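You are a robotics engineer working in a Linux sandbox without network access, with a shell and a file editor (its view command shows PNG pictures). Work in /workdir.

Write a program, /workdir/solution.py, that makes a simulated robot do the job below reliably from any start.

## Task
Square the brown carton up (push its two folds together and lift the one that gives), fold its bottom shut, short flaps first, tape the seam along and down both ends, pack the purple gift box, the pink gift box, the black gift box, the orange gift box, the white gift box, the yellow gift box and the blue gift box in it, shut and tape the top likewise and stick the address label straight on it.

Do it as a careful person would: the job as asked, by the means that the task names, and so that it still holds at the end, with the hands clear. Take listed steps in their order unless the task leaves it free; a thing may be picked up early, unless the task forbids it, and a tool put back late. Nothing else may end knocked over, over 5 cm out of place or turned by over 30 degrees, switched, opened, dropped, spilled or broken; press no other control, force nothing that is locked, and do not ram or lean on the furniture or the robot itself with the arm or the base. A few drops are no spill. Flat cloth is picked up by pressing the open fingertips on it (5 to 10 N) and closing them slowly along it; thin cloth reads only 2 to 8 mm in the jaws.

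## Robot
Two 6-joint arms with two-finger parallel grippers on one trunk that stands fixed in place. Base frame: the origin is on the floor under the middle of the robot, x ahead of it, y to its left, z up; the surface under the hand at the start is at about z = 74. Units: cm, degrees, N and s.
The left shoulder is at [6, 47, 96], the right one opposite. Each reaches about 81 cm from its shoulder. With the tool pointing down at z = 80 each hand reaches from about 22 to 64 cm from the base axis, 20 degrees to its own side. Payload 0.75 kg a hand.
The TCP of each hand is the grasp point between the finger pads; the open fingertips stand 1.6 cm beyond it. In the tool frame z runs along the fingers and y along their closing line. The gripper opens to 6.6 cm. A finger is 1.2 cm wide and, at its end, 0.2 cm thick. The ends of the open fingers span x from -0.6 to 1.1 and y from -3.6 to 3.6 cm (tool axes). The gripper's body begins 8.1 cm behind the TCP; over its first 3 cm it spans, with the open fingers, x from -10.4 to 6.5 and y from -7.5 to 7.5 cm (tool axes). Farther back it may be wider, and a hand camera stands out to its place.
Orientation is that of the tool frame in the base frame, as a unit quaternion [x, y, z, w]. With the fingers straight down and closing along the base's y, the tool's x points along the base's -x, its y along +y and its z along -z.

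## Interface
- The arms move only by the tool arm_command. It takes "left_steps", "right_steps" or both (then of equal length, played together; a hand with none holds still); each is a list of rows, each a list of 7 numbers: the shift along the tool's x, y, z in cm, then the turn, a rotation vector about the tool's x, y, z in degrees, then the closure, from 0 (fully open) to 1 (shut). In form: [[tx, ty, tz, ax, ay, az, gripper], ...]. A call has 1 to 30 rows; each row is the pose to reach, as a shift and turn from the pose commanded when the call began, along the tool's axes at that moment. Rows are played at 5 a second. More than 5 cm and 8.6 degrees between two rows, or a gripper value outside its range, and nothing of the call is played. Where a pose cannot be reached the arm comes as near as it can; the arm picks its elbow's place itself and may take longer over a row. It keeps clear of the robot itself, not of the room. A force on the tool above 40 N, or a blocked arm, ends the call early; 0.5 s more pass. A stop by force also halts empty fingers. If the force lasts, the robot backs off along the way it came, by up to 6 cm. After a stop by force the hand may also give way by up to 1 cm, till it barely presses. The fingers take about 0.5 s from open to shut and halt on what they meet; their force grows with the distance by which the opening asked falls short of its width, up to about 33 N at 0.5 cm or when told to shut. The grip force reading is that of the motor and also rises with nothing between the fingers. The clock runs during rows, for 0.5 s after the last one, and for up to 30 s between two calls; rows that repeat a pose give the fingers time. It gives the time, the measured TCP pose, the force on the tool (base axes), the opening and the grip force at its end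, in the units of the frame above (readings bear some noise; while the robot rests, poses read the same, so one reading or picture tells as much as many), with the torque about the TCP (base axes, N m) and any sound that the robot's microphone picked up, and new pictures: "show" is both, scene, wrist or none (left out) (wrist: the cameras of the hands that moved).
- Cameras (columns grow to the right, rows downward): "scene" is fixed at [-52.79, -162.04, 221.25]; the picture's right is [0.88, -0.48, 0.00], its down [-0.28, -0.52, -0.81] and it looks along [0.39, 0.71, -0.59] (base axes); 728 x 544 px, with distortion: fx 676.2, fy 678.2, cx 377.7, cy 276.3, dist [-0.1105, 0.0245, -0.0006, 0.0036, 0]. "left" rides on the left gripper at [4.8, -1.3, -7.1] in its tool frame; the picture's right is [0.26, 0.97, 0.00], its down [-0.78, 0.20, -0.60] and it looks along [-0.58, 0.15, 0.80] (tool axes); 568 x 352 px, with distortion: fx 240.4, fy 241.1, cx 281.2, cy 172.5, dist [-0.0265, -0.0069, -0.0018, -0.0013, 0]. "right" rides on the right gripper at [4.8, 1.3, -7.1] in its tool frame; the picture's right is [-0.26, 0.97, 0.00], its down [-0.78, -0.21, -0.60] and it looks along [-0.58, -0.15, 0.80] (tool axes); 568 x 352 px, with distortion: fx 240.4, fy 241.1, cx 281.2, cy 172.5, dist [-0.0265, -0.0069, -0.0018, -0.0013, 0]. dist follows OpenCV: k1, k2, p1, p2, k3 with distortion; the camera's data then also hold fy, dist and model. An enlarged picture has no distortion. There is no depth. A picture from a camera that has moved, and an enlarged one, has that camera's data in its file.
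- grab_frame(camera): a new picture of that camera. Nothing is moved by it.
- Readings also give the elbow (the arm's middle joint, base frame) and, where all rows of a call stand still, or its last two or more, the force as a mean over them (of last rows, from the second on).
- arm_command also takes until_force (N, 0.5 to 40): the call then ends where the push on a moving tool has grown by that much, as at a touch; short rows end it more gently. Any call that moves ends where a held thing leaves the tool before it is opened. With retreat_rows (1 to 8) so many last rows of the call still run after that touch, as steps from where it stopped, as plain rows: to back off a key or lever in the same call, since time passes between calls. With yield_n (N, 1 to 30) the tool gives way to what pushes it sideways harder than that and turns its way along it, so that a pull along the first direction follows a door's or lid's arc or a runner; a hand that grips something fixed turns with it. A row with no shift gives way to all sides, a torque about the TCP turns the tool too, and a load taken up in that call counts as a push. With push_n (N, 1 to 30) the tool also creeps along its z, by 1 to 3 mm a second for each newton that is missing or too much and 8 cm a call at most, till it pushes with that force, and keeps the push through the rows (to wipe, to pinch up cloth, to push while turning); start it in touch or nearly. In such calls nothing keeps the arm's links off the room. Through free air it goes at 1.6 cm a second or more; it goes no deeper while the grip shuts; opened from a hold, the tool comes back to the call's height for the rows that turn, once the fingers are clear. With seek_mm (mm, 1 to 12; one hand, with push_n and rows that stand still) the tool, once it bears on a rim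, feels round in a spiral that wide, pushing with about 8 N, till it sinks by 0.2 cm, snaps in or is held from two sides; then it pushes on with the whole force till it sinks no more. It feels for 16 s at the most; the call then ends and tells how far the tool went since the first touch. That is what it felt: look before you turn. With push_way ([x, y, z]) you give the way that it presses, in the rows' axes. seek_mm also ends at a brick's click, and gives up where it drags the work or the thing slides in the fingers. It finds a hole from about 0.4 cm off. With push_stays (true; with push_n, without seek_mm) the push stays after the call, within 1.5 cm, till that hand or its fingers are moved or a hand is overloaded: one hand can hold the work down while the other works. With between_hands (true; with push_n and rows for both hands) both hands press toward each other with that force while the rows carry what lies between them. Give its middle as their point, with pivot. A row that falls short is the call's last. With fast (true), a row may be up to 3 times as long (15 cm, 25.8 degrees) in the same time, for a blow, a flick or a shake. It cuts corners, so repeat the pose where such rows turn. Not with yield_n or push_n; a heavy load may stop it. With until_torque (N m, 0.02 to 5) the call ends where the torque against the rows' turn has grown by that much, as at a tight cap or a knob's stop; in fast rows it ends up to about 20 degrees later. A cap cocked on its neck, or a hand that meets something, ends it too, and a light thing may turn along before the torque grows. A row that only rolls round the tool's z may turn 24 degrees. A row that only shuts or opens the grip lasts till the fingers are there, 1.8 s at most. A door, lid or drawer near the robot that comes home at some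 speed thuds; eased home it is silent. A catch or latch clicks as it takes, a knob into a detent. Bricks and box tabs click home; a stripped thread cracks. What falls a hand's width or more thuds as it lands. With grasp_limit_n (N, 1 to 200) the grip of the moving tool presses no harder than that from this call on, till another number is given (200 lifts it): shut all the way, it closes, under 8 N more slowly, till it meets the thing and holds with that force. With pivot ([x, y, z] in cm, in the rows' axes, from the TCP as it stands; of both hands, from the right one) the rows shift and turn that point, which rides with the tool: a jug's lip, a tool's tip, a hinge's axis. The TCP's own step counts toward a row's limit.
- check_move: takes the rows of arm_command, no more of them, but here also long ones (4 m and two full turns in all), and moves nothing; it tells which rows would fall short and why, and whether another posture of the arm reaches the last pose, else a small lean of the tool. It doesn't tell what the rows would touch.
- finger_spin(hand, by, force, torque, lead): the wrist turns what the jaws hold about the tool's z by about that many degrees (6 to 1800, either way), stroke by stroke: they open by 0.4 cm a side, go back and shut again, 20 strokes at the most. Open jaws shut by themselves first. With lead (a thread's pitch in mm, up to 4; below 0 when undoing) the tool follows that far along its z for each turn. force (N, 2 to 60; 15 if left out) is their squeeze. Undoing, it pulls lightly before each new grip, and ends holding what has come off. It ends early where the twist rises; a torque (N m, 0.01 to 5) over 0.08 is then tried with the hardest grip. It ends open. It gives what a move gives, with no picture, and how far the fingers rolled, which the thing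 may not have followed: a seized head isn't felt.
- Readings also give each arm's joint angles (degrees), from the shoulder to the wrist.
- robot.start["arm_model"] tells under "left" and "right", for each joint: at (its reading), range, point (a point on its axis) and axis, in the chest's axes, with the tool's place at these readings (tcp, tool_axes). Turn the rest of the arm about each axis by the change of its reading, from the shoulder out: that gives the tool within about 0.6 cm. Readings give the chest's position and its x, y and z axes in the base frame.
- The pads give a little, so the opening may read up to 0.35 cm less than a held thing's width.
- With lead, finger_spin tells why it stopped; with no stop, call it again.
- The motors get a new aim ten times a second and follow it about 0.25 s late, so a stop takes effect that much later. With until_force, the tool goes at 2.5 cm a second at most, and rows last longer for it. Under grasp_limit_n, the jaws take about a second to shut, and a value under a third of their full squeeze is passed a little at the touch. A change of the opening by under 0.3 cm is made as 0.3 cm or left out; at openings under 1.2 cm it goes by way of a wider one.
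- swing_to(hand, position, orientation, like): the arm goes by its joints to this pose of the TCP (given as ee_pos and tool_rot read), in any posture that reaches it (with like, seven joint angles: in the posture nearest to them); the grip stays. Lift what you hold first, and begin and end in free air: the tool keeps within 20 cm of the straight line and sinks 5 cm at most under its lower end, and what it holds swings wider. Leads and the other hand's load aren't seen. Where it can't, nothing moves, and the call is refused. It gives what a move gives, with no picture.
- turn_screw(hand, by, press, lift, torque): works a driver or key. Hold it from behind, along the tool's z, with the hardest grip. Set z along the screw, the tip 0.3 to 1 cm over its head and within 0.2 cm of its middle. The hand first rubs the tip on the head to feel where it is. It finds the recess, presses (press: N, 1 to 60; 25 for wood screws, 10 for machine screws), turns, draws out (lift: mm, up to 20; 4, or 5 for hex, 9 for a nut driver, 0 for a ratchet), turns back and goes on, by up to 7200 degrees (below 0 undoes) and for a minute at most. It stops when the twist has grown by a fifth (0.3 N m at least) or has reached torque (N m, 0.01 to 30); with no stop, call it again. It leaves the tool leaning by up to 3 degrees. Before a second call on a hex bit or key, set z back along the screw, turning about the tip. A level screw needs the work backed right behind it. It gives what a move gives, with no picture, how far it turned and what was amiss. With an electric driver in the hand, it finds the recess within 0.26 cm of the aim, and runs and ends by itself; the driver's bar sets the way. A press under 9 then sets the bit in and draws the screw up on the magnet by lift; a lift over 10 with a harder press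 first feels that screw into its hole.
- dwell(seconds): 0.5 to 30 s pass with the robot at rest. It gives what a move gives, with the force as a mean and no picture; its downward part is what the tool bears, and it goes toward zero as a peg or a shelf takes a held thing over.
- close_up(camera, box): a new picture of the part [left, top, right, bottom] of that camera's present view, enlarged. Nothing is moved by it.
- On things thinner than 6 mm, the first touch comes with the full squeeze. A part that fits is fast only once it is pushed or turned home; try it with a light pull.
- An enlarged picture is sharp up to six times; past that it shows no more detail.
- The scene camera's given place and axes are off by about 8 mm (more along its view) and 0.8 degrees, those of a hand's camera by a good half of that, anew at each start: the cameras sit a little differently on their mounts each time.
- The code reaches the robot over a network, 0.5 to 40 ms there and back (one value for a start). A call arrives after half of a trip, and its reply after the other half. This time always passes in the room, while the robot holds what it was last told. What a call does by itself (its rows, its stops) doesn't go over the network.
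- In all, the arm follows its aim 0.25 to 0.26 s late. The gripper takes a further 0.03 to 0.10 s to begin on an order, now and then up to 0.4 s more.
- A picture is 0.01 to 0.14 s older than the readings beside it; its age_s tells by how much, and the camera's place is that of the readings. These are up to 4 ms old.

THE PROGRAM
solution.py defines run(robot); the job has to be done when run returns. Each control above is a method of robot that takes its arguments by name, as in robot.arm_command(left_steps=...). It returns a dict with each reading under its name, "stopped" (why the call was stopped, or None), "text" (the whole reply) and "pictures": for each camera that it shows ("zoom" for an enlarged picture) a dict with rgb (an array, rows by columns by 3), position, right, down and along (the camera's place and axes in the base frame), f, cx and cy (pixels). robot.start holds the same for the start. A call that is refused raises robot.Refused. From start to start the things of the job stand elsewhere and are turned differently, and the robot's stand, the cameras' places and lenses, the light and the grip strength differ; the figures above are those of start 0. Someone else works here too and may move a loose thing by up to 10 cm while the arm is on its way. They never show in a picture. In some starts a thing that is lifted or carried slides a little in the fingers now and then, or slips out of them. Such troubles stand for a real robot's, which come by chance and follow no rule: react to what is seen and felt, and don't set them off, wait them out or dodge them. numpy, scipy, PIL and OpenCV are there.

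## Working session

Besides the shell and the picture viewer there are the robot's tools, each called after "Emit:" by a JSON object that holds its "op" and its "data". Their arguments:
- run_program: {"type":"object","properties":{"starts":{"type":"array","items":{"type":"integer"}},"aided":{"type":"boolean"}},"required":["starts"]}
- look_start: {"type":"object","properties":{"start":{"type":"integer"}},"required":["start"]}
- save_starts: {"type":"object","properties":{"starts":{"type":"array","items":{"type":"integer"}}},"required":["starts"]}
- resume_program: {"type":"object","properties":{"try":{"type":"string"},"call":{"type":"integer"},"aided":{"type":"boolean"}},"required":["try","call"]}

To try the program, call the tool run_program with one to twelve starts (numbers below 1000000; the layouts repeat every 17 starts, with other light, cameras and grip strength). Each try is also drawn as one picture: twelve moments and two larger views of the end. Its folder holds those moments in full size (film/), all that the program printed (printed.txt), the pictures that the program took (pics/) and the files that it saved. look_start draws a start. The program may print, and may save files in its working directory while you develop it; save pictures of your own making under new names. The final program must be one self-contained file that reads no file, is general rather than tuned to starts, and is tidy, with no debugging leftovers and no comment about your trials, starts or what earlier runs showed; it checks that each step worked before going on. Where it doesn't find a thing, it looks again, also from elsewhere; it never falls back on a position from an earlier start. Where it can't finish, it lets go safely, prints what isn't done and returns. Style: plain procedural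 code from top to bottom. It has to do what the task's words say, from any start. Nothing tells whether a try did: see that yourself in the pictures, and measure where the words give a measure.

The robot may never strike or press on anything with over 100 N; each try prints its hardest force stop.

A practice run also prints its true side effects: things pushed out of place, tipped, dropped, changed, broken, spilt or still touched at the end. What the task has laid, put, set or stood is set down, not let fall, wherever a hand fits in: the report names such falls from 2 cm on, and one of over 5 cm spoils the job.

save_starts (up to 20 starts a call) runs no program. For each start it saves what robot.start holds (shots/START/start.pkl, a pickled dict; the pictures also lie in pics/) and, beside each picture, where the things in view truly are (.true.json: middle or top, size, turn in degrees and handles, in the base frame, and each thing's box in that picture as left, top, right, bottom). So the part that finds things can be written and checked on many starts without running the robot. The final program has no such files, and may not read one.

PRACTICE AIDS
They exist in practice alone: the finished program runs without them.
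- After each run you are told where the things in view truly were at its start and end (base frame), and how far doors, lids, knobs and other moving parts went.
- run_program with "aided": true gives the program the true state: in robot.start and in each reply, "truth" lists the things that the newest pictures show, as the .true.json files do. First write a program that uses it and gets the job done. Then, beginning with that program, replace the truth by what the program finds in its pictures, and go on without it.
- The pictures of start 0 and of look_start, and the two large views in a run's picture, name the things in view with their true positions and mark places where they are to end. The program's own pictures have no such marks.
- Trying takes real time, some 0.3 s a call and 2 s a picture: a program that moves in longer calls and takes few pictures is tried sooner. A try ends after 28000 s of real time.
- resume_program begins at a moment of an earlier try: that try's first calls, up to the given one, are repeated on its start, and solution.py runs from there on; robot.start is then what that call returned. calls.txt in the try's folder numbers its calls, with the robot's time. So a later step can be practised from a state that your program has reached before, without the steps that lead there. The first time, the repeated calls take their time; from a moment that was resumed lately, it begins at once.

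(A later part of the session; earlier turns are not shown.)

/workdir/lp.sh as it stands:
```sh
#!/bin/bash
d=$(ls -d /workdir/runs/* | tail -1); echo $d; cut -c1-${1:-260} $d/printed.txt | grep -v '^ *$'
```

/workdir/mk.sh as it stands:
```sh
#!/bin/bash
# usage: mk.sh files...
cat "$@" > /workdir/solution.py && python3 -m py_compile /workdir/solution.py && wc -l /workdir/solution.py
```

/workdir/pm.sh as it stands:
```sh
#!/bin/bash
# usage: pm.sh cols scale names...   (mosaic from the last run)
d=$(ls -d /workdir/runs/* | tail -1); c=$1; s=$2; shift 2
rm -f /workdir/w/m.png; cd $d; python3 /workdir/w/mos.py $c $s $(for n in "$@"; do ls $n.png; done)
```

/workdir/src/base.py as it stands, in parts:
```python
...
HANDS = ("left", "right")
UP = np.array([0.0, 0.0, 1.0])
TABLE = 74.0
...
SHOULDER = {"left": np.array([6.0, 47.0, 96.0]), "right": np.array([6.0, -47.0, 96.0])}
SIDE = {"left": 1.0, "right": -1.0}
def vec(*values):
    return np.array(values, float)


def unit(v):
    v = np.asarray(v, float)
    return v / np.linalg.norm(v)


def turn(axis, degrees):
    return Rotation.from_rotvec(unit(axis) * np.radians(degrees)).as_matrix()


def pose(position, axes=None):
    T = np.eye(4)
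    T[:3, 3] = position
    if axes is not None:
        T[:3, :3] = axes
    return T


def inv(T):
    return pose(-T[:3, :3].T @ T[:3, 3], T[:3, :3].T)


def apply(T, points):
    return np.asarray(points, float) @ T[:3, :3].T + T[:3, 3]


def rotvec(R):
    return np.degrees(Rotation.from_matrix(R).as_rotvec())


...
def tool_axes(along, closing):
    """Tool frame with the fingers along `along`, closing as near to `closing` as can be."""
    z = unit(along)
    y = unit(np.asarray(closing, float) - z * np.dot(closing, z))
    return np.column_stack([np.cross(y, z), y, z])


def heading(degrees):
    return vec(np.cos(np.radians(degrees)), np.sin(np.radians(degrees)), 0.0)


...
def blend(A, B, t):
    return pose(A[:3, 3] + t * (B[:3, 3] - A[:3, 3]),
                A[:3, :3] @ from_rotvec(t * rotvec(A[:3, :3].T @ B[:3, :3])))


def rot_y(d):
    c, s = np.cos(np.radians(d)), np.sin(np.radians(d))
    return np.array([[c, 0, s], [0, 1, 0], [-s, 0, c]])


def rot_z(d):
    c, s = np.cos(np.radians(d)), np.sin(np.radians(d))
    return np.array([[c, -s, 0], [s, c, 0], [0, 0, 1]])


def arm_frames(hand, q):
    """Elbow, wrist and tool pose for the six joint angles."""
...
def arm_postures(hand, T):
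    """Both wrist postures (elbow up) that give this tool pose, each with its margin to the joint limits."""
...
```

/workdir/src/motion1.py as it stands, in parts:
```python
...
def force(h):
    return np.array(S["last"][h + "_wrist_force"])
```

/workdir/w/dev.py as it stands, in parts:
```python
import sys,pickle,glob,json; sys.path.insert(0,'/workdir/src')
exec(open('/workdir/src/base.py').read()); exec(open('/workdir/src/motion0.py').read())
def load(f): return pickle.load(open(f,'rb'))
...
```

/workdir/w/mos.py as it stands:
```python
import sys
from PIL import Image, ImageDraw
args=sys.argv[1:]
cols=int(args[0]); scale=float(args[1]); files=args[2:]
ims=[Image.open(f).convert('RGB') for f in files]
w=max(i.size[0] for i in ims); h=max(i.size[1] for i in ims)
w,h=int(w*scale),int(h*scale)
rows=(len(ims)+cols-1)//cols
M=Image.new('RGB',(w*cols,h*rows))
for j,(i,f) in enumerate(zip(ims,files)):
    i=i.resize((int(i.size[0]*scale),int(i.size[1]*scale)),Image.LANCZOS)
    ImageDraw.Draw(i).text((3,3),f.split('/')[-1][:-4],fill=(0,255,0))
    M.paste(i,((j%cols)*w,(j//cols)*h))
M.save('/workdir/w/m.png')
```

Emit:
{"op": "resume_program", "data": {"try": "026_start14", "call": 51, "aided": true}}

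```text
start 14: the program ran to its end; ended at 57 s after 9 calls; force stops 0; side effects: order carton left is still touched; order gun is still touched; picture: runs/027_start14/film.png
truly, at the start (base frame, cm): brown carton middle [45.9, 2.7, 74.2], turned -89.0 degrees; purple gift box middle [57.8, 40.5, 75.9], turned -136.0 degrees; brown carton inside top [41.4, 2.6, 82.8], turned -89.0 degrees; pink gift box middle [43.4, 30.6, 75.9], turned -79.0 degrees; black gift box middle [35.3, 38.9, 75.9], turned 1.0 degrees; orange gift box middle [43.5, 44.0, 75.9], turned 94.0 degrees; white gift box middle [33.1, -46.1, 75.9], turned 173.0 degrees; yellow gift box middle [46.2, -47.7, 75.9], turned 86.0 degrees; blue gift box middle [57.9, -45.5, 75.9], turned 121.0 degrees; address label middle [62.5, 25.3, 81.5], turned -79.0 degrees; brown carton left bottom flap middle [36.9, 6.1, 74.9], turned to 0.0 degrees (shut 90.0, open 0.0); brown carton back bottom flap middle [36.8, -14.4, 75.2], turned to 0.0 degrees (shut 90.0, open 0.0); brown carton left wall middle [45.9, 6.2, 74.9], turned to 2.0 degrees (shut 90.0, open 0.0); brown carton right bottom flap middle [37.2, -17.9, 74.5], turned to -0.0 degrees (shut 90.0, open 0.0); brown carton front bottom flap middle [36.5, 2.5, 74.2], turned to 0.0 degrees (shut 90.0, open 0.0); brown carton back wall middle [46.2, -14.3, 75.2], turned to 178.0 degrees (shut 90.0, open 0.0)
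truly, at the end (base frame, cm): brown carton middle [46.1, 2.3, 74.2], turned -89.0 degrees; purple gift box middle [57.8, 40.5, 75.9], turned -136.0 degrees; brown carton inside top [41.7, 2.3, 82.8], turned -89.0 degrees; pink gift box middle [43.4, 30.6, 75.9], turned -79.0 degrees; black gift box middle [35.3, 38.9, 75.9], turned 1.0 degrees; orange gift box middle [43.5, 44.0, 75.9], turned 94.0 degrees; white gift box middle [33.1, -46.1, 75.9], turned 173.0 degrees; yellow gift box middle [46.2, -47.7, 75.9], turned 86.0 degrees; blue gift box middle [57.9, -45.5, 75.9], turned 121.0 degrees; address label middle [62.5, 25.3, 81.5], turned -79.0 degrees; brown carton left wall middle [46.1, 5.9, 74.8], turned to 2.0 degrees (shut 90.0, open 0.0); brown carton left bottom flap middle [37.1, 5.7, 74.8], turned to 0.0 degrees (shut 90.0, open 0.0); brown carton left top flap middle [55.1, 6.0, 74.8], turned to 0.0 degrees (shut 90.0, open 0.0); brown carton front bottom flap middle [36.7, 2.2, 74.2], turned to 0.0 degrees (shut 90.0, open 0.0); red tape gun middle [45.9, -18.1, 92.1], turned 92.0 degrees; brown carton front top flap middle [55.5, 2.5, 74.2], turned to 0.0 degrees (shut 90.0, open 0.0)
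truly, parts that move: brown carton left bottom flap turns from 90 (shut) to 0 (open) degrees: 0 at the start, 0 to 0 on the way, 0 at the end; brown carton back bottom flap turns from 90 (shut) to 0 (open) degrees: 0 at the start, 0 to 0 on the way, 0 at the end; brown carton left wall turns from 90 (shut) to 0 (open) degrees: 2 at the start, 2 to 2 on the way, 2 at the end; brown carton right bottom flap turns from 90 (shut) to 0 (open) degrees: -0 at the start, -0 to -0 on the way, -0 at the end; brown carton front bottom flap turns from 90 (shut) to 0 (open) degrees: 0 at the start, 0 to 0 on the way, 0 at the end; brown carton back wall turns from 90 (shut) to 0 (open) degrees: 178 at the start, 178 to 178 on the way, 178 at the end; brown carton back top flap turns from 90 (shut) to 0 (open) degrees: 0 at the start, 0 to 0 on the way, 0 at the end; brown carton left top flap turns from 90 (shut) to 0 (open) degrees: 0 at the start, 0 to 0 on the way, 0 at the end
 10.85, 77.29]
left_tool_rot: [0.682, 0.696, -0.154, 0.162]
left_wrist_force: [-6.0, 6.8, 17.1]
left_ft_torque: [0.22, 0.6, -0.19]
left_grip_width: 6.59
left_grasp_force: 0.1
left_joint angles: [34.7, 42.8, 0.0, 85.9, 33.0, 40.0, -77.7]
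left_elbow: [26.3, 32.9, 114.01
55  r pos [ 46.2 -23.6  97.4] off [  0.32 -11.06  -1.42] rot [ 2.1 -0.4 -0.9] F [4.0, 2.7, 10.0] w 2.3 q [18 12 97 34 59  5]
    rolled 57 tilt 90 centre in tool [0.6 2.8 9.7] w 2.3 roller [ 46.6 -13.5  75. ] []
time_s: 57.1
left_ee_pos: [45.91, 10.84, 77.3]
left_tool_rot: [0.682, 0.695, -0.155, 0.163]
left_wrist_force: [-5.8, 6.4, 17.0]
left_ft_torque: [0.26, 0.69, -0.21]
left_grip_width: 6.59
left_grasp_force: 0.1
left_joint angles: [34.7, 42.8, 0.0, 85.9, 33.0, 40.0, -77.7]
left_elbow: [26.3, 32.9, 114.0
58  r pos [ 45.8 -24.5 100. ] off [ -0.08 -12.     1.21] rot [-1.3  2.8  0.6] F [0.8, 0.9, -7.2] w 2.16 q [18 12 91 29 68 10]
    lifted 60 tilt 92 centre in tool [ 0.3  1.8 10. ] w 2.16 roller [ 44.7 -15.8  77.1] []
```

```bash
cd /workdir && ./pm.sh 3 0.7 'a?' 'z0*'; ./lp.sh 200 | grep -v "^left\|^time"
```

```text
/workdir/runs/027_start14
53  r pos [ 45.9 -12.2  98.5] off [-0.02  0.29 -0.29] rot [ 1.1 -0.3 -0.3] F [1.7, 0.8, 9.2] w 2.16 q [33 20 82 27 58 23]
55  r pos [ 46.2 -23.6  97.4] off [  0.32 -11.06  -1.42] rot [ 2.1 -0.4 -0.9] F [4.0, 2.7, 10.0] w 2.3 q [18 12 97 34 59  5]
    rolled 57 tilt 90 centre in tool [0.6 2.8 9.7] w 2.3 roller [ 46.6 -13.5  75. ] []
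58  r pos [ 45.8 -24.5 100. ] off [ -0.08 -12.     1.21] rot [-1.3  2.8  0.6] F [0.8, 0.9, -7.2] w 2.16 q [18 12 91 29 68 10]
    lifted 60 tilt 92 centre in tool [ 0.3  1.8 10. ] w 2.16 roller [ 44.7 -15.8  77.1] []
```

View /workdir/w/m.png

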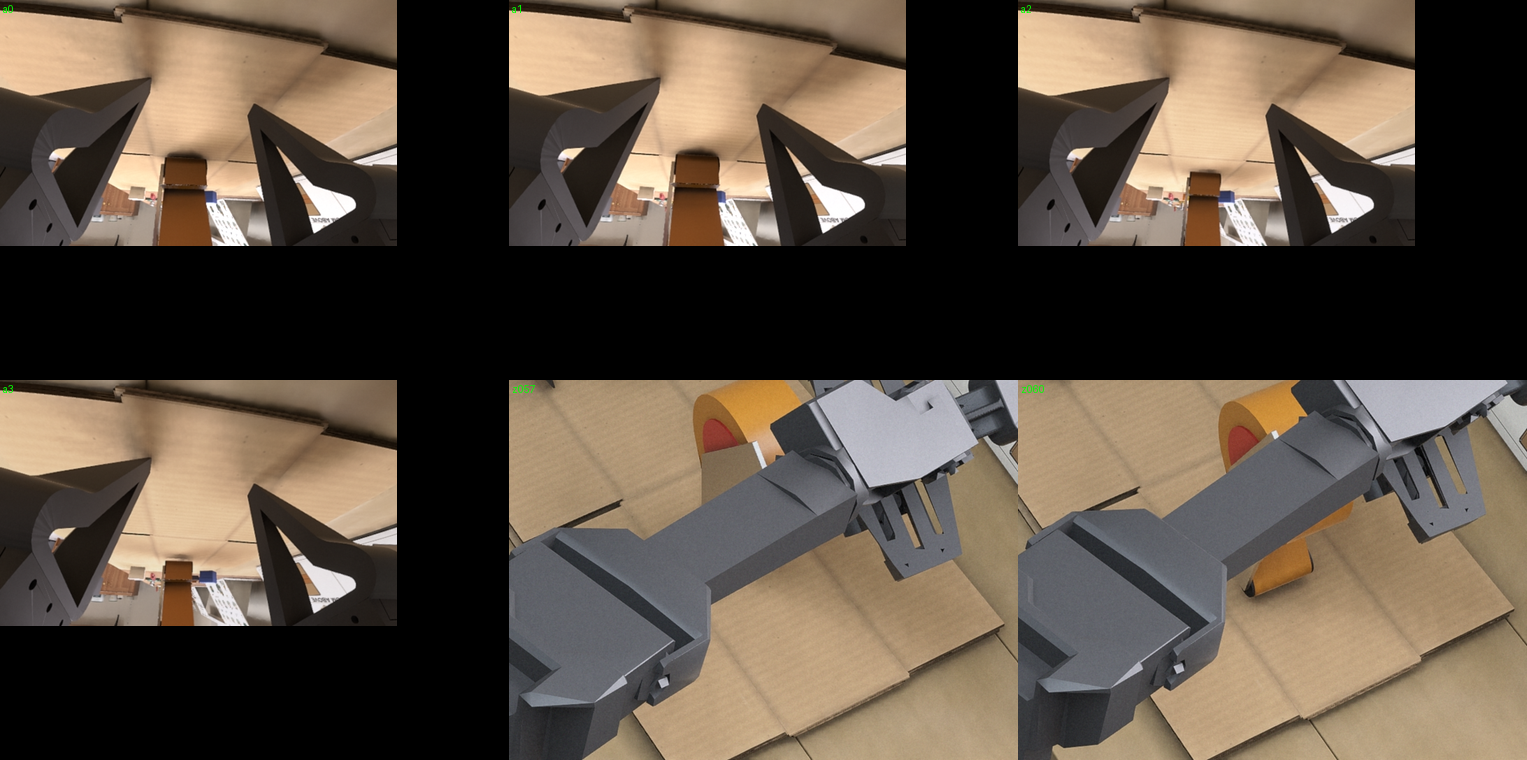

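```bash
cd /workdir && cat w/truths.py; cat w/dev.py; cat > w/maps.py <<'E'
import json, glob, numpy as np, cv2
exec(open('/workdir/src/base.py').read())
K=2.9
tiles=[]
for s in range(17):
    T={}
    for f in glob.glob(f'/workdir/shots/{s}/pics/*.true.json'):
        for t in json.load(open(f))['things']: T.setdefault(t['name'],t)
    im=np.full((int(80*K),int(130*K),3),255,np.uint8)
    px=lambda p:(int((62-p[1])*K),int((88-p[0])*K))
    def rect(c,yaw,a,b,col,th=-1,off=(0,0)):
        e=heading(yaw);n=heading(yaw+90)
        P=np.array([px(np.array([c[0],c[1],0])+e*(i*a/2+off[0])+n*(j*b/2+off[1])) for i,j in((1,1),(1,-1),(-1,-1),(-1,1))])
        if th<0: cv2.fillPoly(im,[P],col)
        else: cv2.polylines(im,[P],True,col,th)
    for x in range(20,90,20): cv2.line(im,px((x,70)),px((x,-70)),(220,220,220))
    for y in range(-60,70,20): cv2.line(im,px((0,y)),px((90,y)),(220,220,220) if y else (150,150,150))
    c=T.get('brown carton')
    if c:
        rect(c['centre'],c['yaw'],41,27.5,(140,190,220),off=(8.5,0)); rect(c['centre'],c['yaw'],24,27.5,(40,90,120),1)
    cols=dict(purple=(160,40,120),pink=(200,170,255),black=(0,0,0),orange=(0,130,255),white=(190,190,190),yellow=(0,220,240),blue=(255,60,0))
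    for n,t in T.items():
        if 'gift box' in n and 'goal' not in n: rect(t['centre'],t['yaw'],5,5,cols[n.split()[0]])
        if n=='label feeder': rect(t['centre'],t['yaw'],12,12,(80,80,80))
        if n=='red tape gun': rect(t['centre'],t['yaw'],30.7,12.6,(0,0,255),1)
    if 'address label' in T: t=T['address label']; rect(t['centre'],t['yaw'],7.6,11.4,(0,160,0),1)
    cv2.putText(im,str(s),(3,15),0,0.5,(0,0,0))
    cv2.rectangle(im,(0,0),(im.shape[1]-1,im.shape[0]-1),(0,0,0))
    tiles.append(im)
tiles+= [tiles[0]*0+255]*3
cv2.imwrite('/workdir/w/m.png',np.vstack([np.hstack(tiles[i:i+4]) for i in range(0,20,4)]))
E
python3 w/maps.py
```

```text
import json,pickle
for s in range(17):
    t=json.load(open(f'shots/{s}/pics/000_scene.true.json'))['things']
    st=pickle.load(open(f'shots/{s}/start.pkl','rb'))
    print('---',s,st['left_ee_pos'],st['right_ee_pos'],st['chest position'],st['pictures']['scene']['position'],st['arm_model']['left']['point'][1])
    for x in t:
        if 'flap' in x['name']: continue
        print('  ',x['name'],x.get('centre',x.get('top')),x.get('size'),x.get('yaw'),x.get('pivot',''),x.get('now',''))
import sys,pickle,glob,json; sys.path.insert(0,'/workdir/src')
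exec(open('/workdir/src/base.py').read()); exec(open('/workdir/src/motion0.py').read())
def load(f): return pickle.load(open(f,'rb'))
def rect(p,origin,ex,ey,xr,yr,res=0.03):
    xs=np.arange(xr[0],xr[1],res); ys=np.arange(yr[1],yr[0],-res)
    X,Y=np.meshgrid(xs,ys)
    P=origin+X[...,None]*ex+Y[...,None]*ey
    uv=project(p,P.reshape(-1,3)).reshape(X.shape+(2,)).astype(np.float32)
    return cv2.remap(p['rgb'],uv[...,0],uv[...,1],cv2.INTER_LINEAR)
def grid(im,xr,yr,res=0.03,step=1):
    im=im.copy()
    for x in np.arange(np.ceil(xr[0]),xr[1],step):
        u=int((x-xr[0])/res); im[::4,u]=(0,255,255); cv2.putText(im,'%g'%x,(u+1,10),0,0.35,(255,255,255))
    for y in np.arange(np.ceil(yr[0])+step,yr[1],step):
        v=int((yr[1]-y)/res); im[v,::4]=(0,255,255); cv2.putText(im,'%g'%y,(0,v-1),0,0.35,(255,255,255))
    return im
def save(im,f='/workdir/w/m.png'): Image.fromarray(im).save(f)
from scipy.optimize import least_squares
def campose(p): return pose(p['position'],np.column_stack([p['right'],p['down'],p['along']]))
def with_pose(p,T): return p|{'position':T[:3,3],'right':T[:3,0],'down':T[:3,1],'along':T[:3,2]}
def delta(x): return pose(x[:3],from_rotvec(x[3:6]))
def corners(t):
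    s=np.array(t['size'])/2
    return np.array([[i,j,k] for i in(-1,1) for j in(-1,1) for k in(-1,1)])*s@rot_z(t['yaw']).T+t['centre']
def things(p):
    t=p['truth']; return t['things'] if isinstance(t,dict) else t
def cuboid_edges(T,size,eye):
    s=np.array(size)/2; e=apply(inv(T),eye); out=[]
    for a in range(3):
        b,c=(a+1)%3,(a+2)%3
        for i in(-1,1):
            for j in(-1,1):
                if e[b]*i>s[b] or e[c]*j>s[c]:
                    P=np.zeros((2,3)); P[:,a]=(-s[a],s[a]); P[:,b]=i*s[b]; P[:,c]=j*s[c]; out.append(apply(T,P))
    return out
def sample(img,uv):
    sh=uv.shape[:-1]; m=uv.reshape(-1,sh[-1],2).astype(np.float32)
    return cv2.remap(img,m[...,0],m[...,1],cv2.INTER_LINEAR,borderMode=cv2.BORDER_REPLICATE).reshape(sh+img.shape[2:])
def fit_cam(p,segs,x0,radii=(8,5,3,2,2),mask=None):
    img=np.sqrt(cv2.GaussianBlur(p['rgb'].astype(np.float32),(0,0),0.7)); H,W=img.shape[:2]
    segs=np.array(segs); t=np.linspace(.15,.85,6)[None,:,None]
    P=(segs[:,:1]*(1-t)+segs[:,1:]*t).reshape(-1,3); D=np.repeat(segs[:,1]-segs[:,0],6,0)*0.01
    x=x0.copy(); cam=lambda x: with_pose(p,campose(p)@delta(x))
    for R in radii:
        c=cam(x); uv=project(c,P); d=project(c,P+D)-uv; d/=np.linalg.norm(d,axis=1)[:,None]; n=d[:,::-1]*[1,-1]
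        ok=((P-c['position'])@c['along']>3)&(uv[:,0]>3)&(uv[:,0]<W-3)&(uv[:,1]>3)&(uv[:,1]<H-3)
        ok&=np.linalg.norm(((P-c['position'])/((P-c['position'])@c['along'])[:,None]),axis=1)<1.9
        if mask is not None: ok&=sample(mask,uv[None])[0]<0.1
        if ok.sum()<20: return x,9,0,None
        s=np.arange(-R-1,R+1.01,.5)
        prof=sum(sample(img,uv[:,None]+n[:,None]*s[None,:,None]+d[:,None]*k) for k in(-1,0,1))/3
        g=np.linalg.norm(prof[:,2:]-prof[:,:-2],axis=2); s=s[1:-1]
        j=np.argmax((g*np.exp(-.5*(s/R)**2))[:,1:-1],1)+1; r=np.arange(len(j))
        a,b,cc=g[r,j-1],g[r,j],g[r,j+1]
        off=s[j]+np.clip(.25*(a-cc)/np.minimum(a-2*b+cc,-1e-6),-.5,.5); ok&=b>0.5
        tgt=uv+n*off[:,None]
        f=lambda x: np.r_[((project(cam(x),P[ok])-tgt[ok])*n[ok]).sum(1),x*0.05]
        r=least_squares(f,x,loss='cauchy',f_scale=max(.4,R/5)); x=r.x
    return x,np.median(np.abs(r.fun)),ok.sum(),r.jac.T@r.jac
def jac(h,q):
    e,w,T=arm_frames(h,q); s=SIDE[h]; waist=rot_z(-s*q[0]); fore=waist@rot_y(q[1]+q[2]); f2=fore@rot_z(-s*q[3])
    ax=np.array([-s*UP,waist[:,1],waist[:,1],-s*fore[:,2],f2[:,1],-s*T[:3,2]]); pts=np.array([SHOULDER[h],SHOULDER[h],e,w,w,w])
    return ax,pts,e,w,T
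def grav(h,q):
    ax,pts,e,w,T=jac(h,q); sh=SHOULDER[h]
    ms=[(0.8,sh+(e-sh)*.7,1),(0.75,e+(w-e)*.6,2),(0.9,apply(T,vec(-1,0,-13)),5)]
    return np.array([sum(np.cross((c-pts[j])/100,-UP*9.81*m)@ax[j] for m,c,k in ms if k>=j) for j in range(6)])
```

View /workdir/w/m.png

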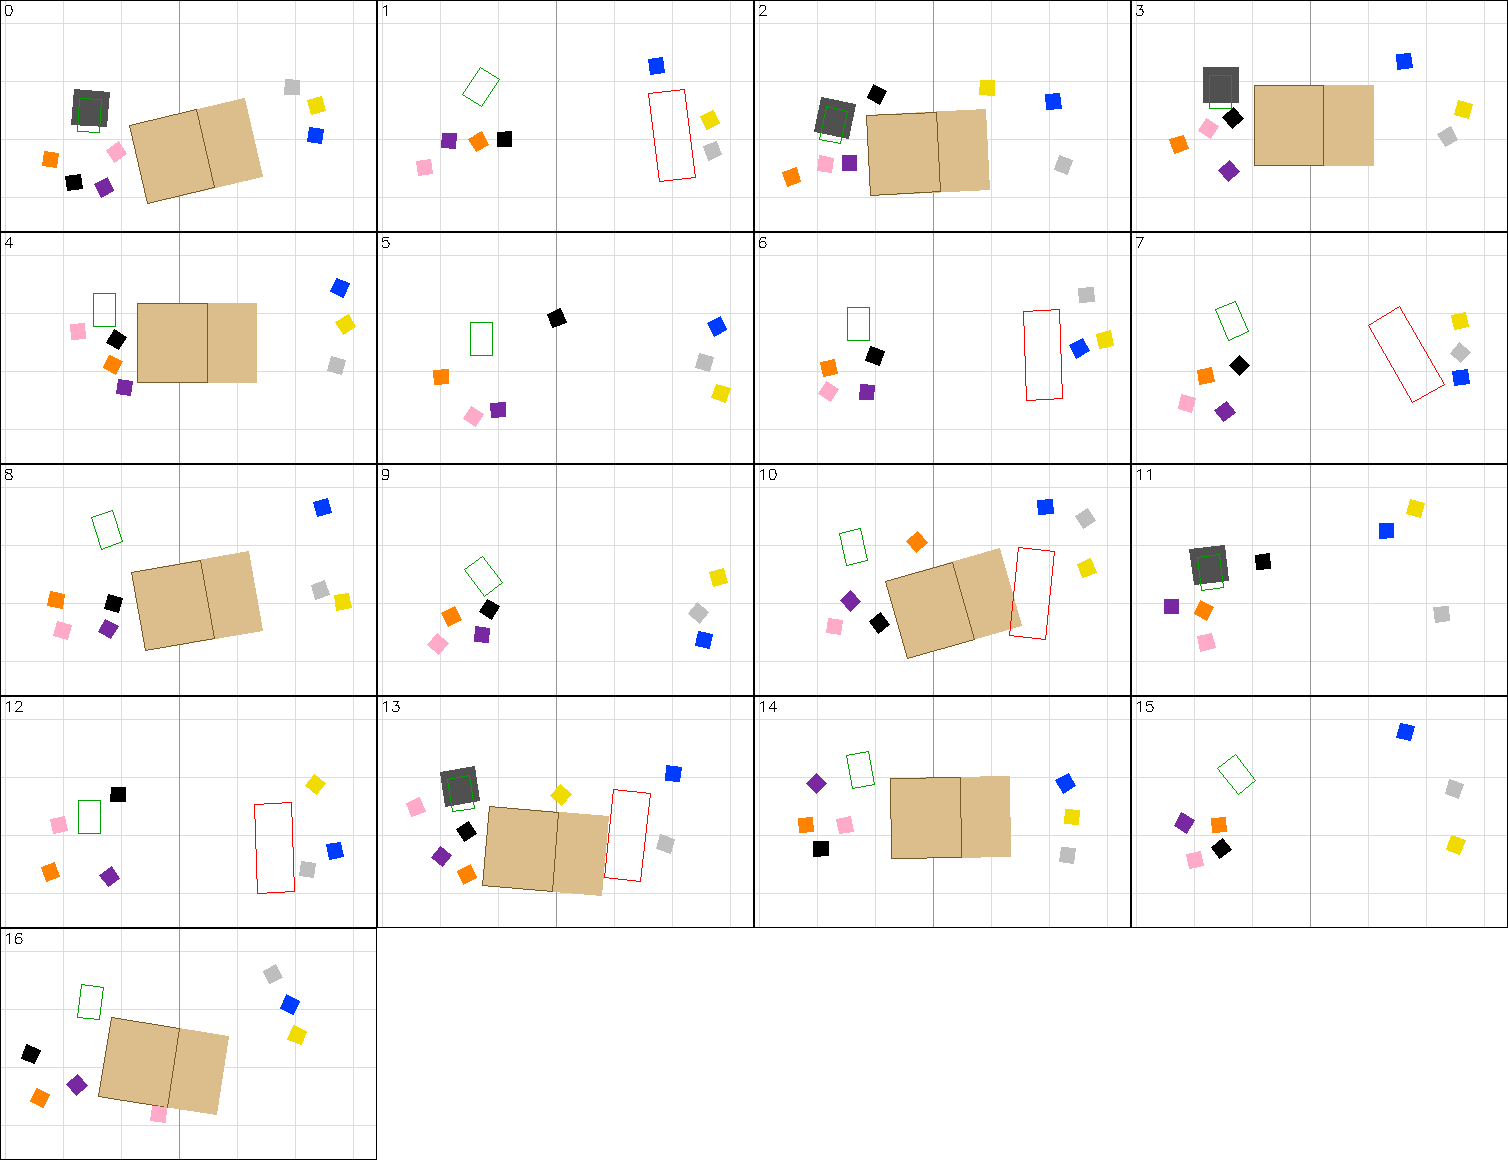

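```bash
cd /workdir
cat > src/motion.py <<'E'


# ---------------------------------------------------------------- arms

FRICTION = vec(0.12, 0.35, 0.37, 0.12, 0.16, 0.23)
SAG_GAIN = vec(0.0, 0.155, 0.08, 0.8, 0.4, 1.0)
SAG_BIAS = vec(0.0, 0.15, 0.0, 0.0, 0.0, 0.0)
GIVE = vec(1.0, 0.3, 0.45, 3.0, 1.5, 3.0)
TIP = vec(0.25, 0.0, 1.6)
STATE = {}


class Trouble(Exception):
    """A step cannot be done or did not work."""


def joint_lines(hand, q):
    """The six joint axes, a point on each, and the tool pose."""
    elbow, wrist, T = arm_frames(hand, q)
    s = SIDE[hand]
    waist = rot_z(-s * q[0])
    fore = waist @ rot_y(q[1] + q[2])
    axes = np.array([-s * UP, waist[:, 1], waist[:, 1], -s * fore[:, 2],
                     (fore @ rot_z(-s * q[3]))[:, 1], -s * T[:3, 2]])
    return axes, np.array([SHOULDER[hand], SHOULDER[hand], elbow, wrist, wrist, wrist]), T


def torques(axes, points, place, force):
    return (np.cross((place - points) / 100, force) * axes).sum(1)


def lead(hand, q, slack, press):
    """By how much the joints' aim must lead them, against weight, friction and what the tool presses on."""
    axes, points, T = joint_lines(hand, q)
    weight = np.zeros(6)
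    for kg, centre, joints in ((0.8, 0.3 * points[1] + 0.7 * points[2], 2), (0.75, 0.4 * points[2] + 0.6 * points[3], 3),
                               (0.9, apply(T, (-1, 0, -13)), 6)):
        weight[:joints] += torques(axes, points, centre, -9.81 * kg * UP)[:joints]
    sag = SAG_BIAS + SAG_GAIN * weight
    friction = FRICTION + vec(0, 0.53 * abs(sag[1]), 0, 0, 0, 0)
    loads = [load for load in (STATE[hand]["load"], press) if load is not None]
    return friction * slack - sag + GIVE * sum(torques(axes, points, apply(T, p), f) for p, f in loads)


def at(hand):
    """The tool's pose as read."""
    reply = STATE["reply"]
    return pose(reply[hand + "_ee_pos"], Rotation.from_quat(reply[hand + "_tool_rot"]).as_matrix())


def joints(hand):
    return np.delete(STATE["reply"][hand + "_joint angles"], 2)


def opening(hand):
    return STATE["reply"][hand + "_grip_width"]


def goal(hand):
    return STATE[hand]["goal"]


def shifted(T, shift):
    return pose(T[:3, 3] + shift, T[:3, :3])


def lag(hand, point=TIP):
    return apply(at(hand), point) - apply(goal(hand), point)


def put(point, place, axes):
    """The tool pose with these axes that brings this point of the tool to that place."""
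    return pose(np.asarray(place, float) - axes @ np.asarray(point, float), axes)


def lean(direction, degrees):
    return -UP * np.cos(np.radians(degrees)) + unit(direction) * np.sin(np.radians(degrees))


def posture(hand, T, near):
    """The joint angles for this pose that lie nearest to `near`, and their margin to the limits."""
    postures = arm_postures(hand, T)
    if not postures:
        return near, -99.0
    return min(postures, key=lambda p: np.abs(p[0] - near).sum())


def call(name, **arguments):
    reply = getattr(STATE["robot"], name)(**arguments)
    if "left_ee_pos" in reply:
        STATE["reply"] = reply
    return reply


def begin(robot):
    STATE.update(robot=robot, reply=robot.start)
    for hand in HANDS:
        STATE[hand] = dict(q=joints(hand), grip=0.0, load=None, slack=np.zeros(6), goal=at(hand), aim=at(hand))


def swing(hand, T, like=None):
    """Goes by the joints to this pose; it also puts the known aim in step with the robot's."""
    arm = STATE[hand]
    q, margin = posture(hand, T, arm["q"] if like is None else like)
    if margin < -3:
        raise Trouble("the %s hand cannot reach %s" % (hand, T[:3, 3].round()))
    slack = np.clip((q - joints(hand)) / 0.5, -1, 1)
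    aimed = q + lead(hand, q, slack, None)
    aim = arm_frames(hand, aimed)[2]
    reply = call("swing_to", hand=hand, position=aim[:3, 3].tolist(), like=np.insert(aimed, 2, 0.0).tolist(),
                 orientation=Rotation.from_matrix(aim[:3, :3]).as_quat().tolist())
    arm.update(goal=T, q=q, slack=slack, aim=aim)
    return not reply["stopped"]


def rows_between(ways, cm, degrees):
    """Cuts the hands' ways into equally many short steps; a step is a pose and its place along the way."""
    rows = {hand: [] for hand in ways}
    last = {hand: goal(hand) for hand in ways}
    for k in range(max(len(way) for way in ways.values())):
        ends = {hand: way[min(k, len(way) - 1)] for hand, way in ways.items()}
        steps = [inv(last[hand]) @ ends[hand] for hand in ways]
        count = max(max(np.linalg.norm(s[:3, 3]) / cm, np.linalg.norm(rotvec(s[:3, :3])) / degrees) for s in steps)
        count = max(1, int(np.ceil(count - 1e-6)))
        for hand in ways:
            rows[hand] += [(blend(last[hand], ends[hand], (i + 1) / count), k) for i in range(count)]
        last = ends
    return rows


def move(left=None, right=None, cm=2.8, degrees=6.0, grip=None, press=None, hold=0, **options):
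    """Takes the hands through poses in straight lines. `press` gives, by hand, a point of the tool and its force."""
    ways = {hand: way if isinstance(way, list) else [way] for hand, way in zip(HANDS, (left, right)) if way is not None}
    plans = {}
    for hand, rows in rows_between(ways, cm, degrees).items():
        arm = STATE[hand]
        arm["grip"] = (grip or {}).get(hand, arm["grip"])
        q, slack, plans[hand] = arm["q"], arm["slack"], []
        pressing = (press or {}).get(hand)
        for T, k in rows + rows[-1:] * hold:
            new, margin = posture(hand, T, q)
            if margin < -3:
                raise Trouble("the %s hand cannot reach %s" % (hand, T[:3, 3].round()))
            slack, q = np.clip(slack + (new - q) / 0.15, -1, 1), new
            aimed = q + lead(hand, q, slack, pressing[k] if isinstance(pressing, list) else pressing)
            plans[hand].append(dict(goal=T, q=q, slack=slack, aim=arm_frames(hand, aimed)[2]))
    for first in range(0, len(next(iter(plans.values()))), 30):
        steps = {}
        for hand, plan in plans.items():
            relative = [inv(STATE[hand]["aim"]) @ row["aim"] for row in plan[first:first + 30]]
            steps[hand + "_steps"] = [[*T[:3, 3].tolist(), *rotvec(T[:3, :3]).tolist(), STATE[hand]["grip"]] for T in relative]
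        reply = call("arm_command", **steps, **options)
        for hand, plan in plans.items():
            STATE[hand].update(plan[first:first + 30][-1])
        if reply["stopped"]:
            print("stopped:", reply["stopped"])
            for hand in plans:
                swing(hand, at(hand), joints(hand))
            return False
    return True


def fingers(hand, closure, rows=3, **options):
    STATE[hand]["grip"] = closure
    call("arm_command", **{hand + "_steps": [[0, 0, 0, 0, 0, 0, closure]] * rows}, **options)
E
cat > src/dev.py <<'E'


import pickle, os, glob, copy
from PIL import Image
np.set_printoptions(precision=2, suppress=True, linewidth=200)
DEV = dict(n=0, log=[])
_call = call

def call(name, **arguments):
    reply = _call(name, **arguments)
    DEV["n"] += 1
    if reply.get("truth"): DEV["truth"] = reply["truth"]
    return reply

_move = move
def move(*a, **k):
    ok = _move(*a, **k)
    r = STATE["reply"]
    for h in HANDS:
        if k.get(h) is not None and ok:
            s = STATE[h]
            DEV["log"].append((h, s["q"], posture(h, s["aim"], s["q"])[0], posture(h, at(h), s["q"])[0], s["slack"], r[h + "_wrist_force"], r[h + "_ft_torque"], DEV["n"], s["load"]))
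    return ok

def show(h, tag=""):
    r = STATE["reply"]; T = at(h); A = goal(h)
    print(DEV["n"], tag, h[0], "pos", T[:3, 3].round(1), "lag", lag(h).round(1), "rot", rotvec(T[:3, :3] @ A[:3, :3].T).round(1), "F", np.round(r[h + "_wrist_force"]), "w", r[h + "_grip_width"], "q", joints(h).round().astype(int))

def dproject(p, X):
    d = np.atleast_2d(X) - p["position"]
    z = d @ p["along"]
    x, y = d @ p["right"] / z, d @ p["down"] / z
    return np.column_stack([p["cx"] + p["f"] * x, p["cy"] + p.get("fy", p["f"]) * y])

def snap(cam, name=None, box=None):
    r = call("grab_frame", camera=cam) if box is None else call("close_up", camera=cam, box=[int(b) for b in box])
    p = next(iter(r["pictures"].values()))
    name = "%s%03d" % (name or cam[0], DEV["n"])
    Image.fromarray(p["rgb"]).save(name + ".png")
    pickle.dump(p | {"truth": r.get("truth"), "tools": {h: at(h) for h in HANDS}, "q": {h: joints(h) for h in HANDS}}, open(name + ".pkl", "wb"))
    return p

def dzoom(X, radius=25):
    p = DEV.get("scene") or STATE["robot"].start["pictures"]["scene"]
    u, v = dproject(p, X)[0]
    r = radius * p["f"] / np.linalg.norm(X - p["position"])
    return snap("scene", "z", [max(0, u - r * 1.33), max(0, v - r), min(727, u + r * 1.33), min(543, v + r)])

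def things():
    t = DEV.get("truth") or STATE["robot"].start["truth"]
    return t["things"] if isinstance(t, dict) else t

def truth(name):
    return next((x for x in things() if x["name"] == name), None)

def angles(X=None, radius=25):
    snap("scene") if X is None else dzoom(np.asarray(X, float), radius)
    short = lambda s: "".join(w[0] for w in s.replace("brown carton", "").replace("bottom", "B").replace("top", "T").replace("flap", "").replace("wall", "W").replace("red tape", "").split()) or "C"
    print("   ", DEV["n"], "; ".join("%s %s" % (short(x["name"]), "%d" % x["now"] if "now" in x else (x.get("centre", x.get("top")), x.get("yaw"), x.get("tilt"))) for x in sorted(things(), key=lambda x: x["name"]) if "carton" in x["name"] or "tape" in x["name"]))

def checkpoint(**extra):
    keep = {k: v for k, v in STATE.items() if k != "robot"}
    keep["reply"] = {k: v for k, v in keep["reply"].items() if k != "pictures"}
    pickle.dump(dict(state=keep, n=DEV["n"], truth=DEV.get("truth"), scene=DEV.get("scene") or STATE["robot"].start["pictures"]["scene"], extra=extra), open("ck%d.pkl" % DEV["n"], "wb"))
    print("CHECKPOINT", DEV["n"])

def resume(robot, run, n):
    c = pickle.load(open(glob.glob("/workdir/runs/%03d_*/ck%d.pkl" % (run, n))[0], "rb"))
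    if "state" in c: STATE.update(c["state"])
    else:
        STATE["reply"] = c["last"]
        for h in HANDS: STATE[h] = dict(q=c["q"][h], grip=c["grip"][h], load=None, slack=c["slack"][h], goal=c["goal"][h], aim=c["aim"][h])
    STATE["robot"] = robot
    DEV.update(n=c["n"], scene=c["scene"], truth=c.get("truth"))
    return c["extra"]

def run(robot):
    try:
        trial(robot)
    except (Trouble, robot.Refused) as e:
        print("TROUBLE", DEV["n"], e)
    pickle.dump(DEV["log"], open("log.pkl", "wb"))
    print(" " * 1500)
E
cat > w/t9.py <<'E'
exec(open('/workdir/src/base.py').read()); exec(open('/workdir/src/motion.py').read())
np.set_printoptions(precision=1, suppress=True, linewidth=200)
def body(w=6.6):
    P=[]
    def box(x,y,z): P.extend([(a,b,c) for a in x for b in y for c in z])
    box((-2.8,2.8),(-w/2-2.2,w/2+2.2),(-4.9,)); box((-2,2),(-7.5,7.5),(-7.4,-10.1)); box((-4,-11),(-3,3),(-10.2,-14.4)); box((3,6.5),(-2.2,2.2),(-7,-9.2))
    return np.array(P,float)
if __name__=='__main__':
  for centre,yaw in (((38,-5),90),((48,-4),90),((33,0),110),((38,-5),130)):
    u=heading(yaw); v=np.cross(u,UP)
    for al in (35,45):
      for h in HANDS:
        s=SIDE[h]; out=[]; q=vec(30,20,90,0,60,0)
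        for ph in (-45,0,45):
            R=turn(u,ph)@tool_axes(lean(-s*u,90-al),s*v)
            T=put(TIP,vec(*centre,74+8.6)+s*12*u,R); q,m=posture(h,T,q); B=apply(T,body())
            out.append('%s m%d low%.1f in%.1f'%(q.round().astype(int),m,B[:,2].min()-82.6,((B-vec(*centre,0))@(s*u)).min()-12))
        print(centre,yaw,al,h[0],*out)
E
python3 w/t9.py
```

```text
(38, -5) 90 35 l [ 44  30 126 -26 -44 -40] m39 low-2.7 in3.2 [ 35  31 111 -89 -42  49] m39 low-0.2 in3.2 [  29   45   90 -106  -72   98] m24 low-2.7 in3.2
(38, -5) 90 35 r [ 28  26 139 -41 -54 -40] m38 low-2.7 in3.2 [ 21  25 122 -94 -50  41] m44 low-0.2 in3.2 [  17   40  101 -112  -77   90] m27 low-2.7 in3.2
(38, -5) 90 45 l [ 50  27 126  -8 -33 -50] m43 low-1.9 in0.4 [  38   29  107   72   36 -110] m41 low1.7 in0.4 [ 30  47  81  63  76 -71] m22 low-1.9 in0.4
(38, -5) 90 45 r [ 35  21 141 -25 -43 -46] m37 low-1.9 in0.4 [  25   22  120 -108  -42   57] m48 low1.7 in0.4 [  19   41   94 -122  -79   98] m25 low-1.9 in0.4
(48, -4) 90 35 l [ 33  37 109 -47 -39 -24] m33 low-2.7 in3.2 [  27   41   89 -105  -49   64] m28 low-0.2 in3.2 [  23   60   59 -113  -82  113] m10 low-2.7 in3.2
(48, -4) 90 35 r [ 22  33 118 -56 -47 -25] m36 low-2.7 in3.2 [  18   37   98 -106  -54   56] m32 low-0.2 in3.2 [  15   55   70 -116  -85  105] m15 low-2.7 in3.2
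(48, -4) 90 45 l [ 38  33 110 -34 -27 -32] m36 low-1.9 in0.4 [  30   40   85 -122  -46   80] m30 low1.7 in0.4 [  24   65   44 -122  -90  123] m5 low-1.9 in0.4
(48, -4) 90 45 r [ 27  29 121 -45 -35 -31] m41 low-1.9 in0.4 [  21   35   95 -120  -50   70] m35 low1.7 in0.4 [  17   57   59 -125  -91  112] m12 low-1.9 in0.4
(33, 0) 110 35 l [ 69  24 144  28 -56 -57] m33 low-2.7 in3.2 [ 49  17 141 -31 -35  14] m36 low-0.2 in3.2 [ 33  28 131 -74 -59  72] m41 low-2.7 in3.2
(33, 0) 110 35 r [ 29  31 125 -67 -54 -26] m39 low-2.7 in3.2 [  27   34  104 -111  -60   50] m35 low-0.2 in3.2 [  26   51   77 -121  -90   98] m15 low-2.7 in3.2
(33, 0) 110 45 l [ 74  21 139  49 -46 -72] m38 low-1.9 in0.4 [  51   13  136  132   19 -148] m27 low1.7 in0.4 [ 32  27 125  89  56 -92] m42 low-1.9 in0.4
(33, 0) 110 45 r [ 34  26 128 -56 -42 -30] m44 low-1.9 in0.4 [  31   31  103 -121  -54   61] m39 low1.7 in0.4 [  29   53   69 -129  -94  104] m11 low-1.9 in0.4
(38, -5) 130 35 l [  80   33  119 -108   53  100] m36 low-2.7 in3.2 [  66   23  127 -150   27  163] m12 low-0.2 in3.2 [ 50  29 129 -34 -47  64] m41 low-2.7 in3.2
(38, -5) 130 35 r [  17   45   91 -105  -71   -3] m25 low-2.7 in3.2 [  21   54   63 -129  -89   57] m15 low-0.2 in3.2 [  21   54   63 -129  -89   57] m-99 low-2.7 in3.2
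(38, -5) 130 45 l [ 81  33 112 -90  52  83] m37 low-1.9 in0.4 [  65   21  122 -122   12  133] m41 low1.7 in0.4 [ 47  27 124 -57 -40  82] m42 low-1.9 in0.4
(38, -5) 130 45 r [  19   38   99 -102  -59   -5] m31 low-1.9 in0.4 [  23   49   66 -137  -83   61] m20 low1.7 in0.4 [  23   49   66 -137  -83   61] m-99 low-1.9 in0.4
```

```bash
cd /workdir && cat >> src/motion.py <<'E'


def best_posture(hand, way):
    """The posture at the first pose from which the whole way goes best, and the least margin on that way."""
    best = None, -99.0
    for first, margin in arm_postures(hand, way[0]):
        q = first
        for A, B in zip(way, way[1:]):
            step = inv(A) @ B
            count = 1 + int(max(np.linalg.norm(step[:3, 3]) / 3, np.linalg.norm(rotvec(step[:3, :3])) / 6))
            for i in range(count):
                new, room = posture(hand, blend(A, B, (i + 1) / count), q)
                margin, q = min(margin, room, 40 - np.abs(new - q).max()), new
        if margin > best[1]:
            best = first, margin
    return best
E
cat > w/e14.py <<'E'

def roll(C0, C1, angle, lift=17.5, squeeze=6.0):
    u = C0[:3, 0]
    v = np.cross(u, UP)
    grips = {}
    for h in HANDS:
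        s = SIDE[h]
        R = turn(u, -angle / 2) @ tool_axes(lean(-s * u, 50), s * v)
        grips[h] = inv(C0) @ put(TIP, C0[:3, 3] + s * 12.1 * u, R)
    high = lambda C: pose((*C[:2, 3], TABLE + lift), C[:3, :3])
    path = [C0] + [blend(high(C0), high(C1), t) for t in np.linspace(0, 1, 10)] + [C1]
    out = lambda h, C, a, z=0: shifted(C @ grips[h], SIDE[h] * a * C[:3, 0] + z * UP)
    for h in HANDS:
        q, m = best_posture(h, [out(h, C0, 3, 15), out(h, C0, 3)] + [C @ grips[h] for C in path])
        print(h, q, m)
        STATE[h]["grip"] = 0.0
        swing(h, out(h, C0, 3, 15), q)
    move(left=out("left", C0, 3), right=out("right", C0, 3)); angles(C0[:3, 3], 30)
    for a in (1, 0.5, 0, -0.5, -1.0):
        move(left=out("left", C0, a), right=out("right", C0, a), cm=0.5); show("left"); show("right")
    checkpoint(C0=C0, grips=grips)
    go = lambda Cs: move(left=[out("left", C, -1.0) for C in Cs], right=[out("right", C, -1.0) for C in Cs], cm=1.5, degrees=4)
    for Cs in (path[1:2], path[2:6], path[6:11], path[11:]):
        go(Cs); show("left"); show("right"); angles(Cs[-1][:3, 3], 30)
    move(left=out("left", C1, 3), right=out("right", C1, 3), cm=1); angles(C1[:3, 3], 30)
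    move(left=out("left", C1, 8, 12), right=out("right", C1, 8, 12))

def trial(robot):
    resume(robot, 21, 32)
    move(left=shifted(goal("left"), vec(0, 6, 3))); move(left=shifted(goal("left"), vec(0, 5, 22)), right=shifted(goal("right"), vec(0, -5, 12)), grip=dict(left=0.0))
    angles()
    c = truth("brown carton"); print(c)
    u = heading(c["yaw"] + 180); v = np.cross(u, UP)
    C0 = pose(vec(*c["centre"][:2], TABLE + 8.6), np.column_stack([u, UP, v]))
    checkpoint(C0=C0)
    C1 = pose((39, -5, TABLE + 13.9), turn(u, 90) @ C0[:3, :3])
    roll(C0, C1, 90)
    angles(C1[:3, 3], 30); checkpoint(C=C1)
E
./mk.sh src/base.py src/motion.py src/dev.py w/e14.py
```

```text
415 /workdir/solution.py
```

Emit:
{"op": "resume_program", "data": {"try": "021_start14", "call": 32, "aided": true}}

```text
start 14: the program ran to its end; ended at 73 s after 24 calls; force stops 0; side effects: none; picture: runs/028_start14/film.png
truly, at the start (base frame, cm): brown carton middle [45.9, 2.7, 74.2], turned -89.0 degrees; purple gift box middle [57.8, 40.5, 75.9], turned -136.0 degrees; brown carton inside top [41.4, 2.6, 82.8], turned -89.0 degrees; pink gift box middle [43.4, 30.6, 75.9], turned -79.0 degrees; black gift box middle [35.3, 38.9, 75.9], turned 1.0 degrees; orange gift box middle [43.5, 44.0, 75.9], turned 94.0 degrees; white gift box middle [33.1, -46.1, 75.9], turned 173.0 degrees; yellow gift box middle [46.2, -47.7, 75.9], turned 86.0 degrees; blue gift box middle [57.9, -45.5, 75.9], turned 121.0 degrees; address label middle [62.5, 25.3, 81.5], turned -79.0 degrees; brown carton left bottom flap middle [36.9, 6.1, 74.9], turned to 0.0 degrees (shut 90.0, open 0.0); brown carton back bottom flap middle [36.8, -14.4, 75.2], turned to 0.0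 degrees (shut 90.0, open 0.0); brown carton left wall middle [45.9, 6.2, 74.9], turned to 2.0 degrees (shut 90.0, open 0.0); brown carton right bottom flap middle [37.2, -17.9, 74.5], turned to -0.0 degrees (shut 90.0, open 0.0); brown carton front bottom flap middle [36.5, 2.5, 74.2], turned to 0.0 degrees (shut 90.0, open 0.0); brown carton back wall middle [46.2, -14.3, 75.2], turned to 178.0 degrees (shut 90.0, open 0.0)
truly, at the end (base frame, cm): brown carton middle [41.8, 6.2, 74.2], turned -101.0 degrees; purple gift box middle [57.8, 40.5, 75.9], turned -136.0 degrees; brown carton inside top [37.4, 7.0, 82.8], turned -101.0 degrees; pink gift box middle [43.4, 30.6, 75.9], turned -79.0 degrees; black gift box middle [35.3, 38.9, 75.9], turned 1.0 degrees; orange gift box middle [43.5, 44.0, 75.9], turned 94.0 degrees; white gift box middle [33.1, -46.1, 75.9], turned 173.0 degrees; yellow gift box middle [46.2, -47.7, 75.9], turned 86.0 degrees; blue gift box middle [57.8, -46.2, 75.9], turned 118.0 degrees; address label middle [62.5, 25.3, 81.5], turned -79.0 degrees; brown carton left wall middle [42.9, 12.1, 80.4], turned to 43.8 degrees (shut 90.0, open 0.0); brown carton left bottom flap middle [34.1, 13.8, 80.4], turned to 0.2 degrees (shut 90.0, open 0.0); brown carton left top flap middle [51.7, 10.4, 80.4], turned to -0.0 degrees (shut 90.0, open 0.0); brown carton back wall middle [39.4, -5.8, 86.3], turned to 136.2 degrees (shut 90.0, open 0.0); brown carton right wall middle [38.3, -11.7, 80.1], turned to 43.8 degrees (shut 90.0, open 0.0); brown carton back top flap middle [48.7, -7.6, 86.3], turned to 0.2 degrees (shut 90.0, open 0.0)
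truly, parts that move: brown carton left bottom flap turns from 90 (shut) to 0 (open) degrees: 0 at the start, 0 to 0.2 on the way, 0.2 at the end; brown carton back bottom flap turns from 90 (shut) to 0 (open) degrees: 0 at the start, -0.4 to 0 on the way, -0.4 at the end; brown carton left wall turns from 90 (shut) to 0 (open) degrees: 2 at the start, 2 to 135 on the way, 43.8 at the end; brown carton right bottom flap turns from 90 (shut) to 0 (open) degrees: -0 at the start, -0.5 to 3.6 on the way, 1.3 at the end; brown carton front bottom flap turns from 90 (shut) to 0 (open) degrees: 0 at the start, 0 to 1.1 on the way, 0.8 at the end; brown carton back wall turns from 90 (shut) to 0 (open) degrees: 178 at the start, 45 to 178 on the way, 136.2 at the end; brown carton back top flap turns from 90 (shut) to 0 (open) degrees: 0 at the start, 0 to 0.2 on the way, 0.2 at the end; brown carton left top flap turns from 90 (shut) to 0 (open) degrees: 0 at the start, 0 to 0 on the way, -0 at the end
W 124; lB 0; lW 55; rB 1; rT -1; rW 55
49  l pos [40.7  7.2 92.6] lag [0.3 0.1 0.3] rot [-0.3 -0.5  0.4] F [-5.  4.  3.] w 6.56 q [  29   40   76 -116  -82  117]
49  r pos [ 39.2 -17.3  92.3] lag [-0.  -0.1 -0.1] rot [-0.2 -0.1  0.3] F [-7. -3. -0.] w 6.59 q [  19   29   98 -117  -81  106]
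    50 C ([41.4, 3.4, 78.3], -102.0, 20); bW 144; i ([37.6, 7.3, 86.5], -102.0, None); lB 0; lW 35; rB 1; rT -1; rW 35
51  l pos [40.7  7.2 89.2] lag [0.2 0.1 0.4] rot [-0.5 -0.3  0.2] F [ 2. -0.  4.] w 6.53 q [  29   44   77 -115  -80  112]
51  r pos [ 39.2 -17.4  88.7] lag [-0.  -0.2 -0. ] rot [ 0.1 -0.3  0.2] F [ 1. -2.  2.] w 6.59 q [  18   33   99 -116  -79  101]
    52 C ([41.9, 7.0, 78.3], -101.0, 20); bW 161; fB 0; lB 0; lW 18; rB 1; rT -1; rW 18
    54 C ([41.8, 6.2, 74.2], -101.0, 0); bW 136; i ([37.4, 7.0, 82.8], -101.0, None); lB 0; lT 0; lW 43; rT -1; rW 43
    56 C ([41.8, 6.2, 74.2], -101.0, 0); bT 0; bW 136; i ([37.4, 7.0, 82.8], -101.0, None); lB 0; lT 0; lW 43; rW 43
CHECKPOINT 56
```

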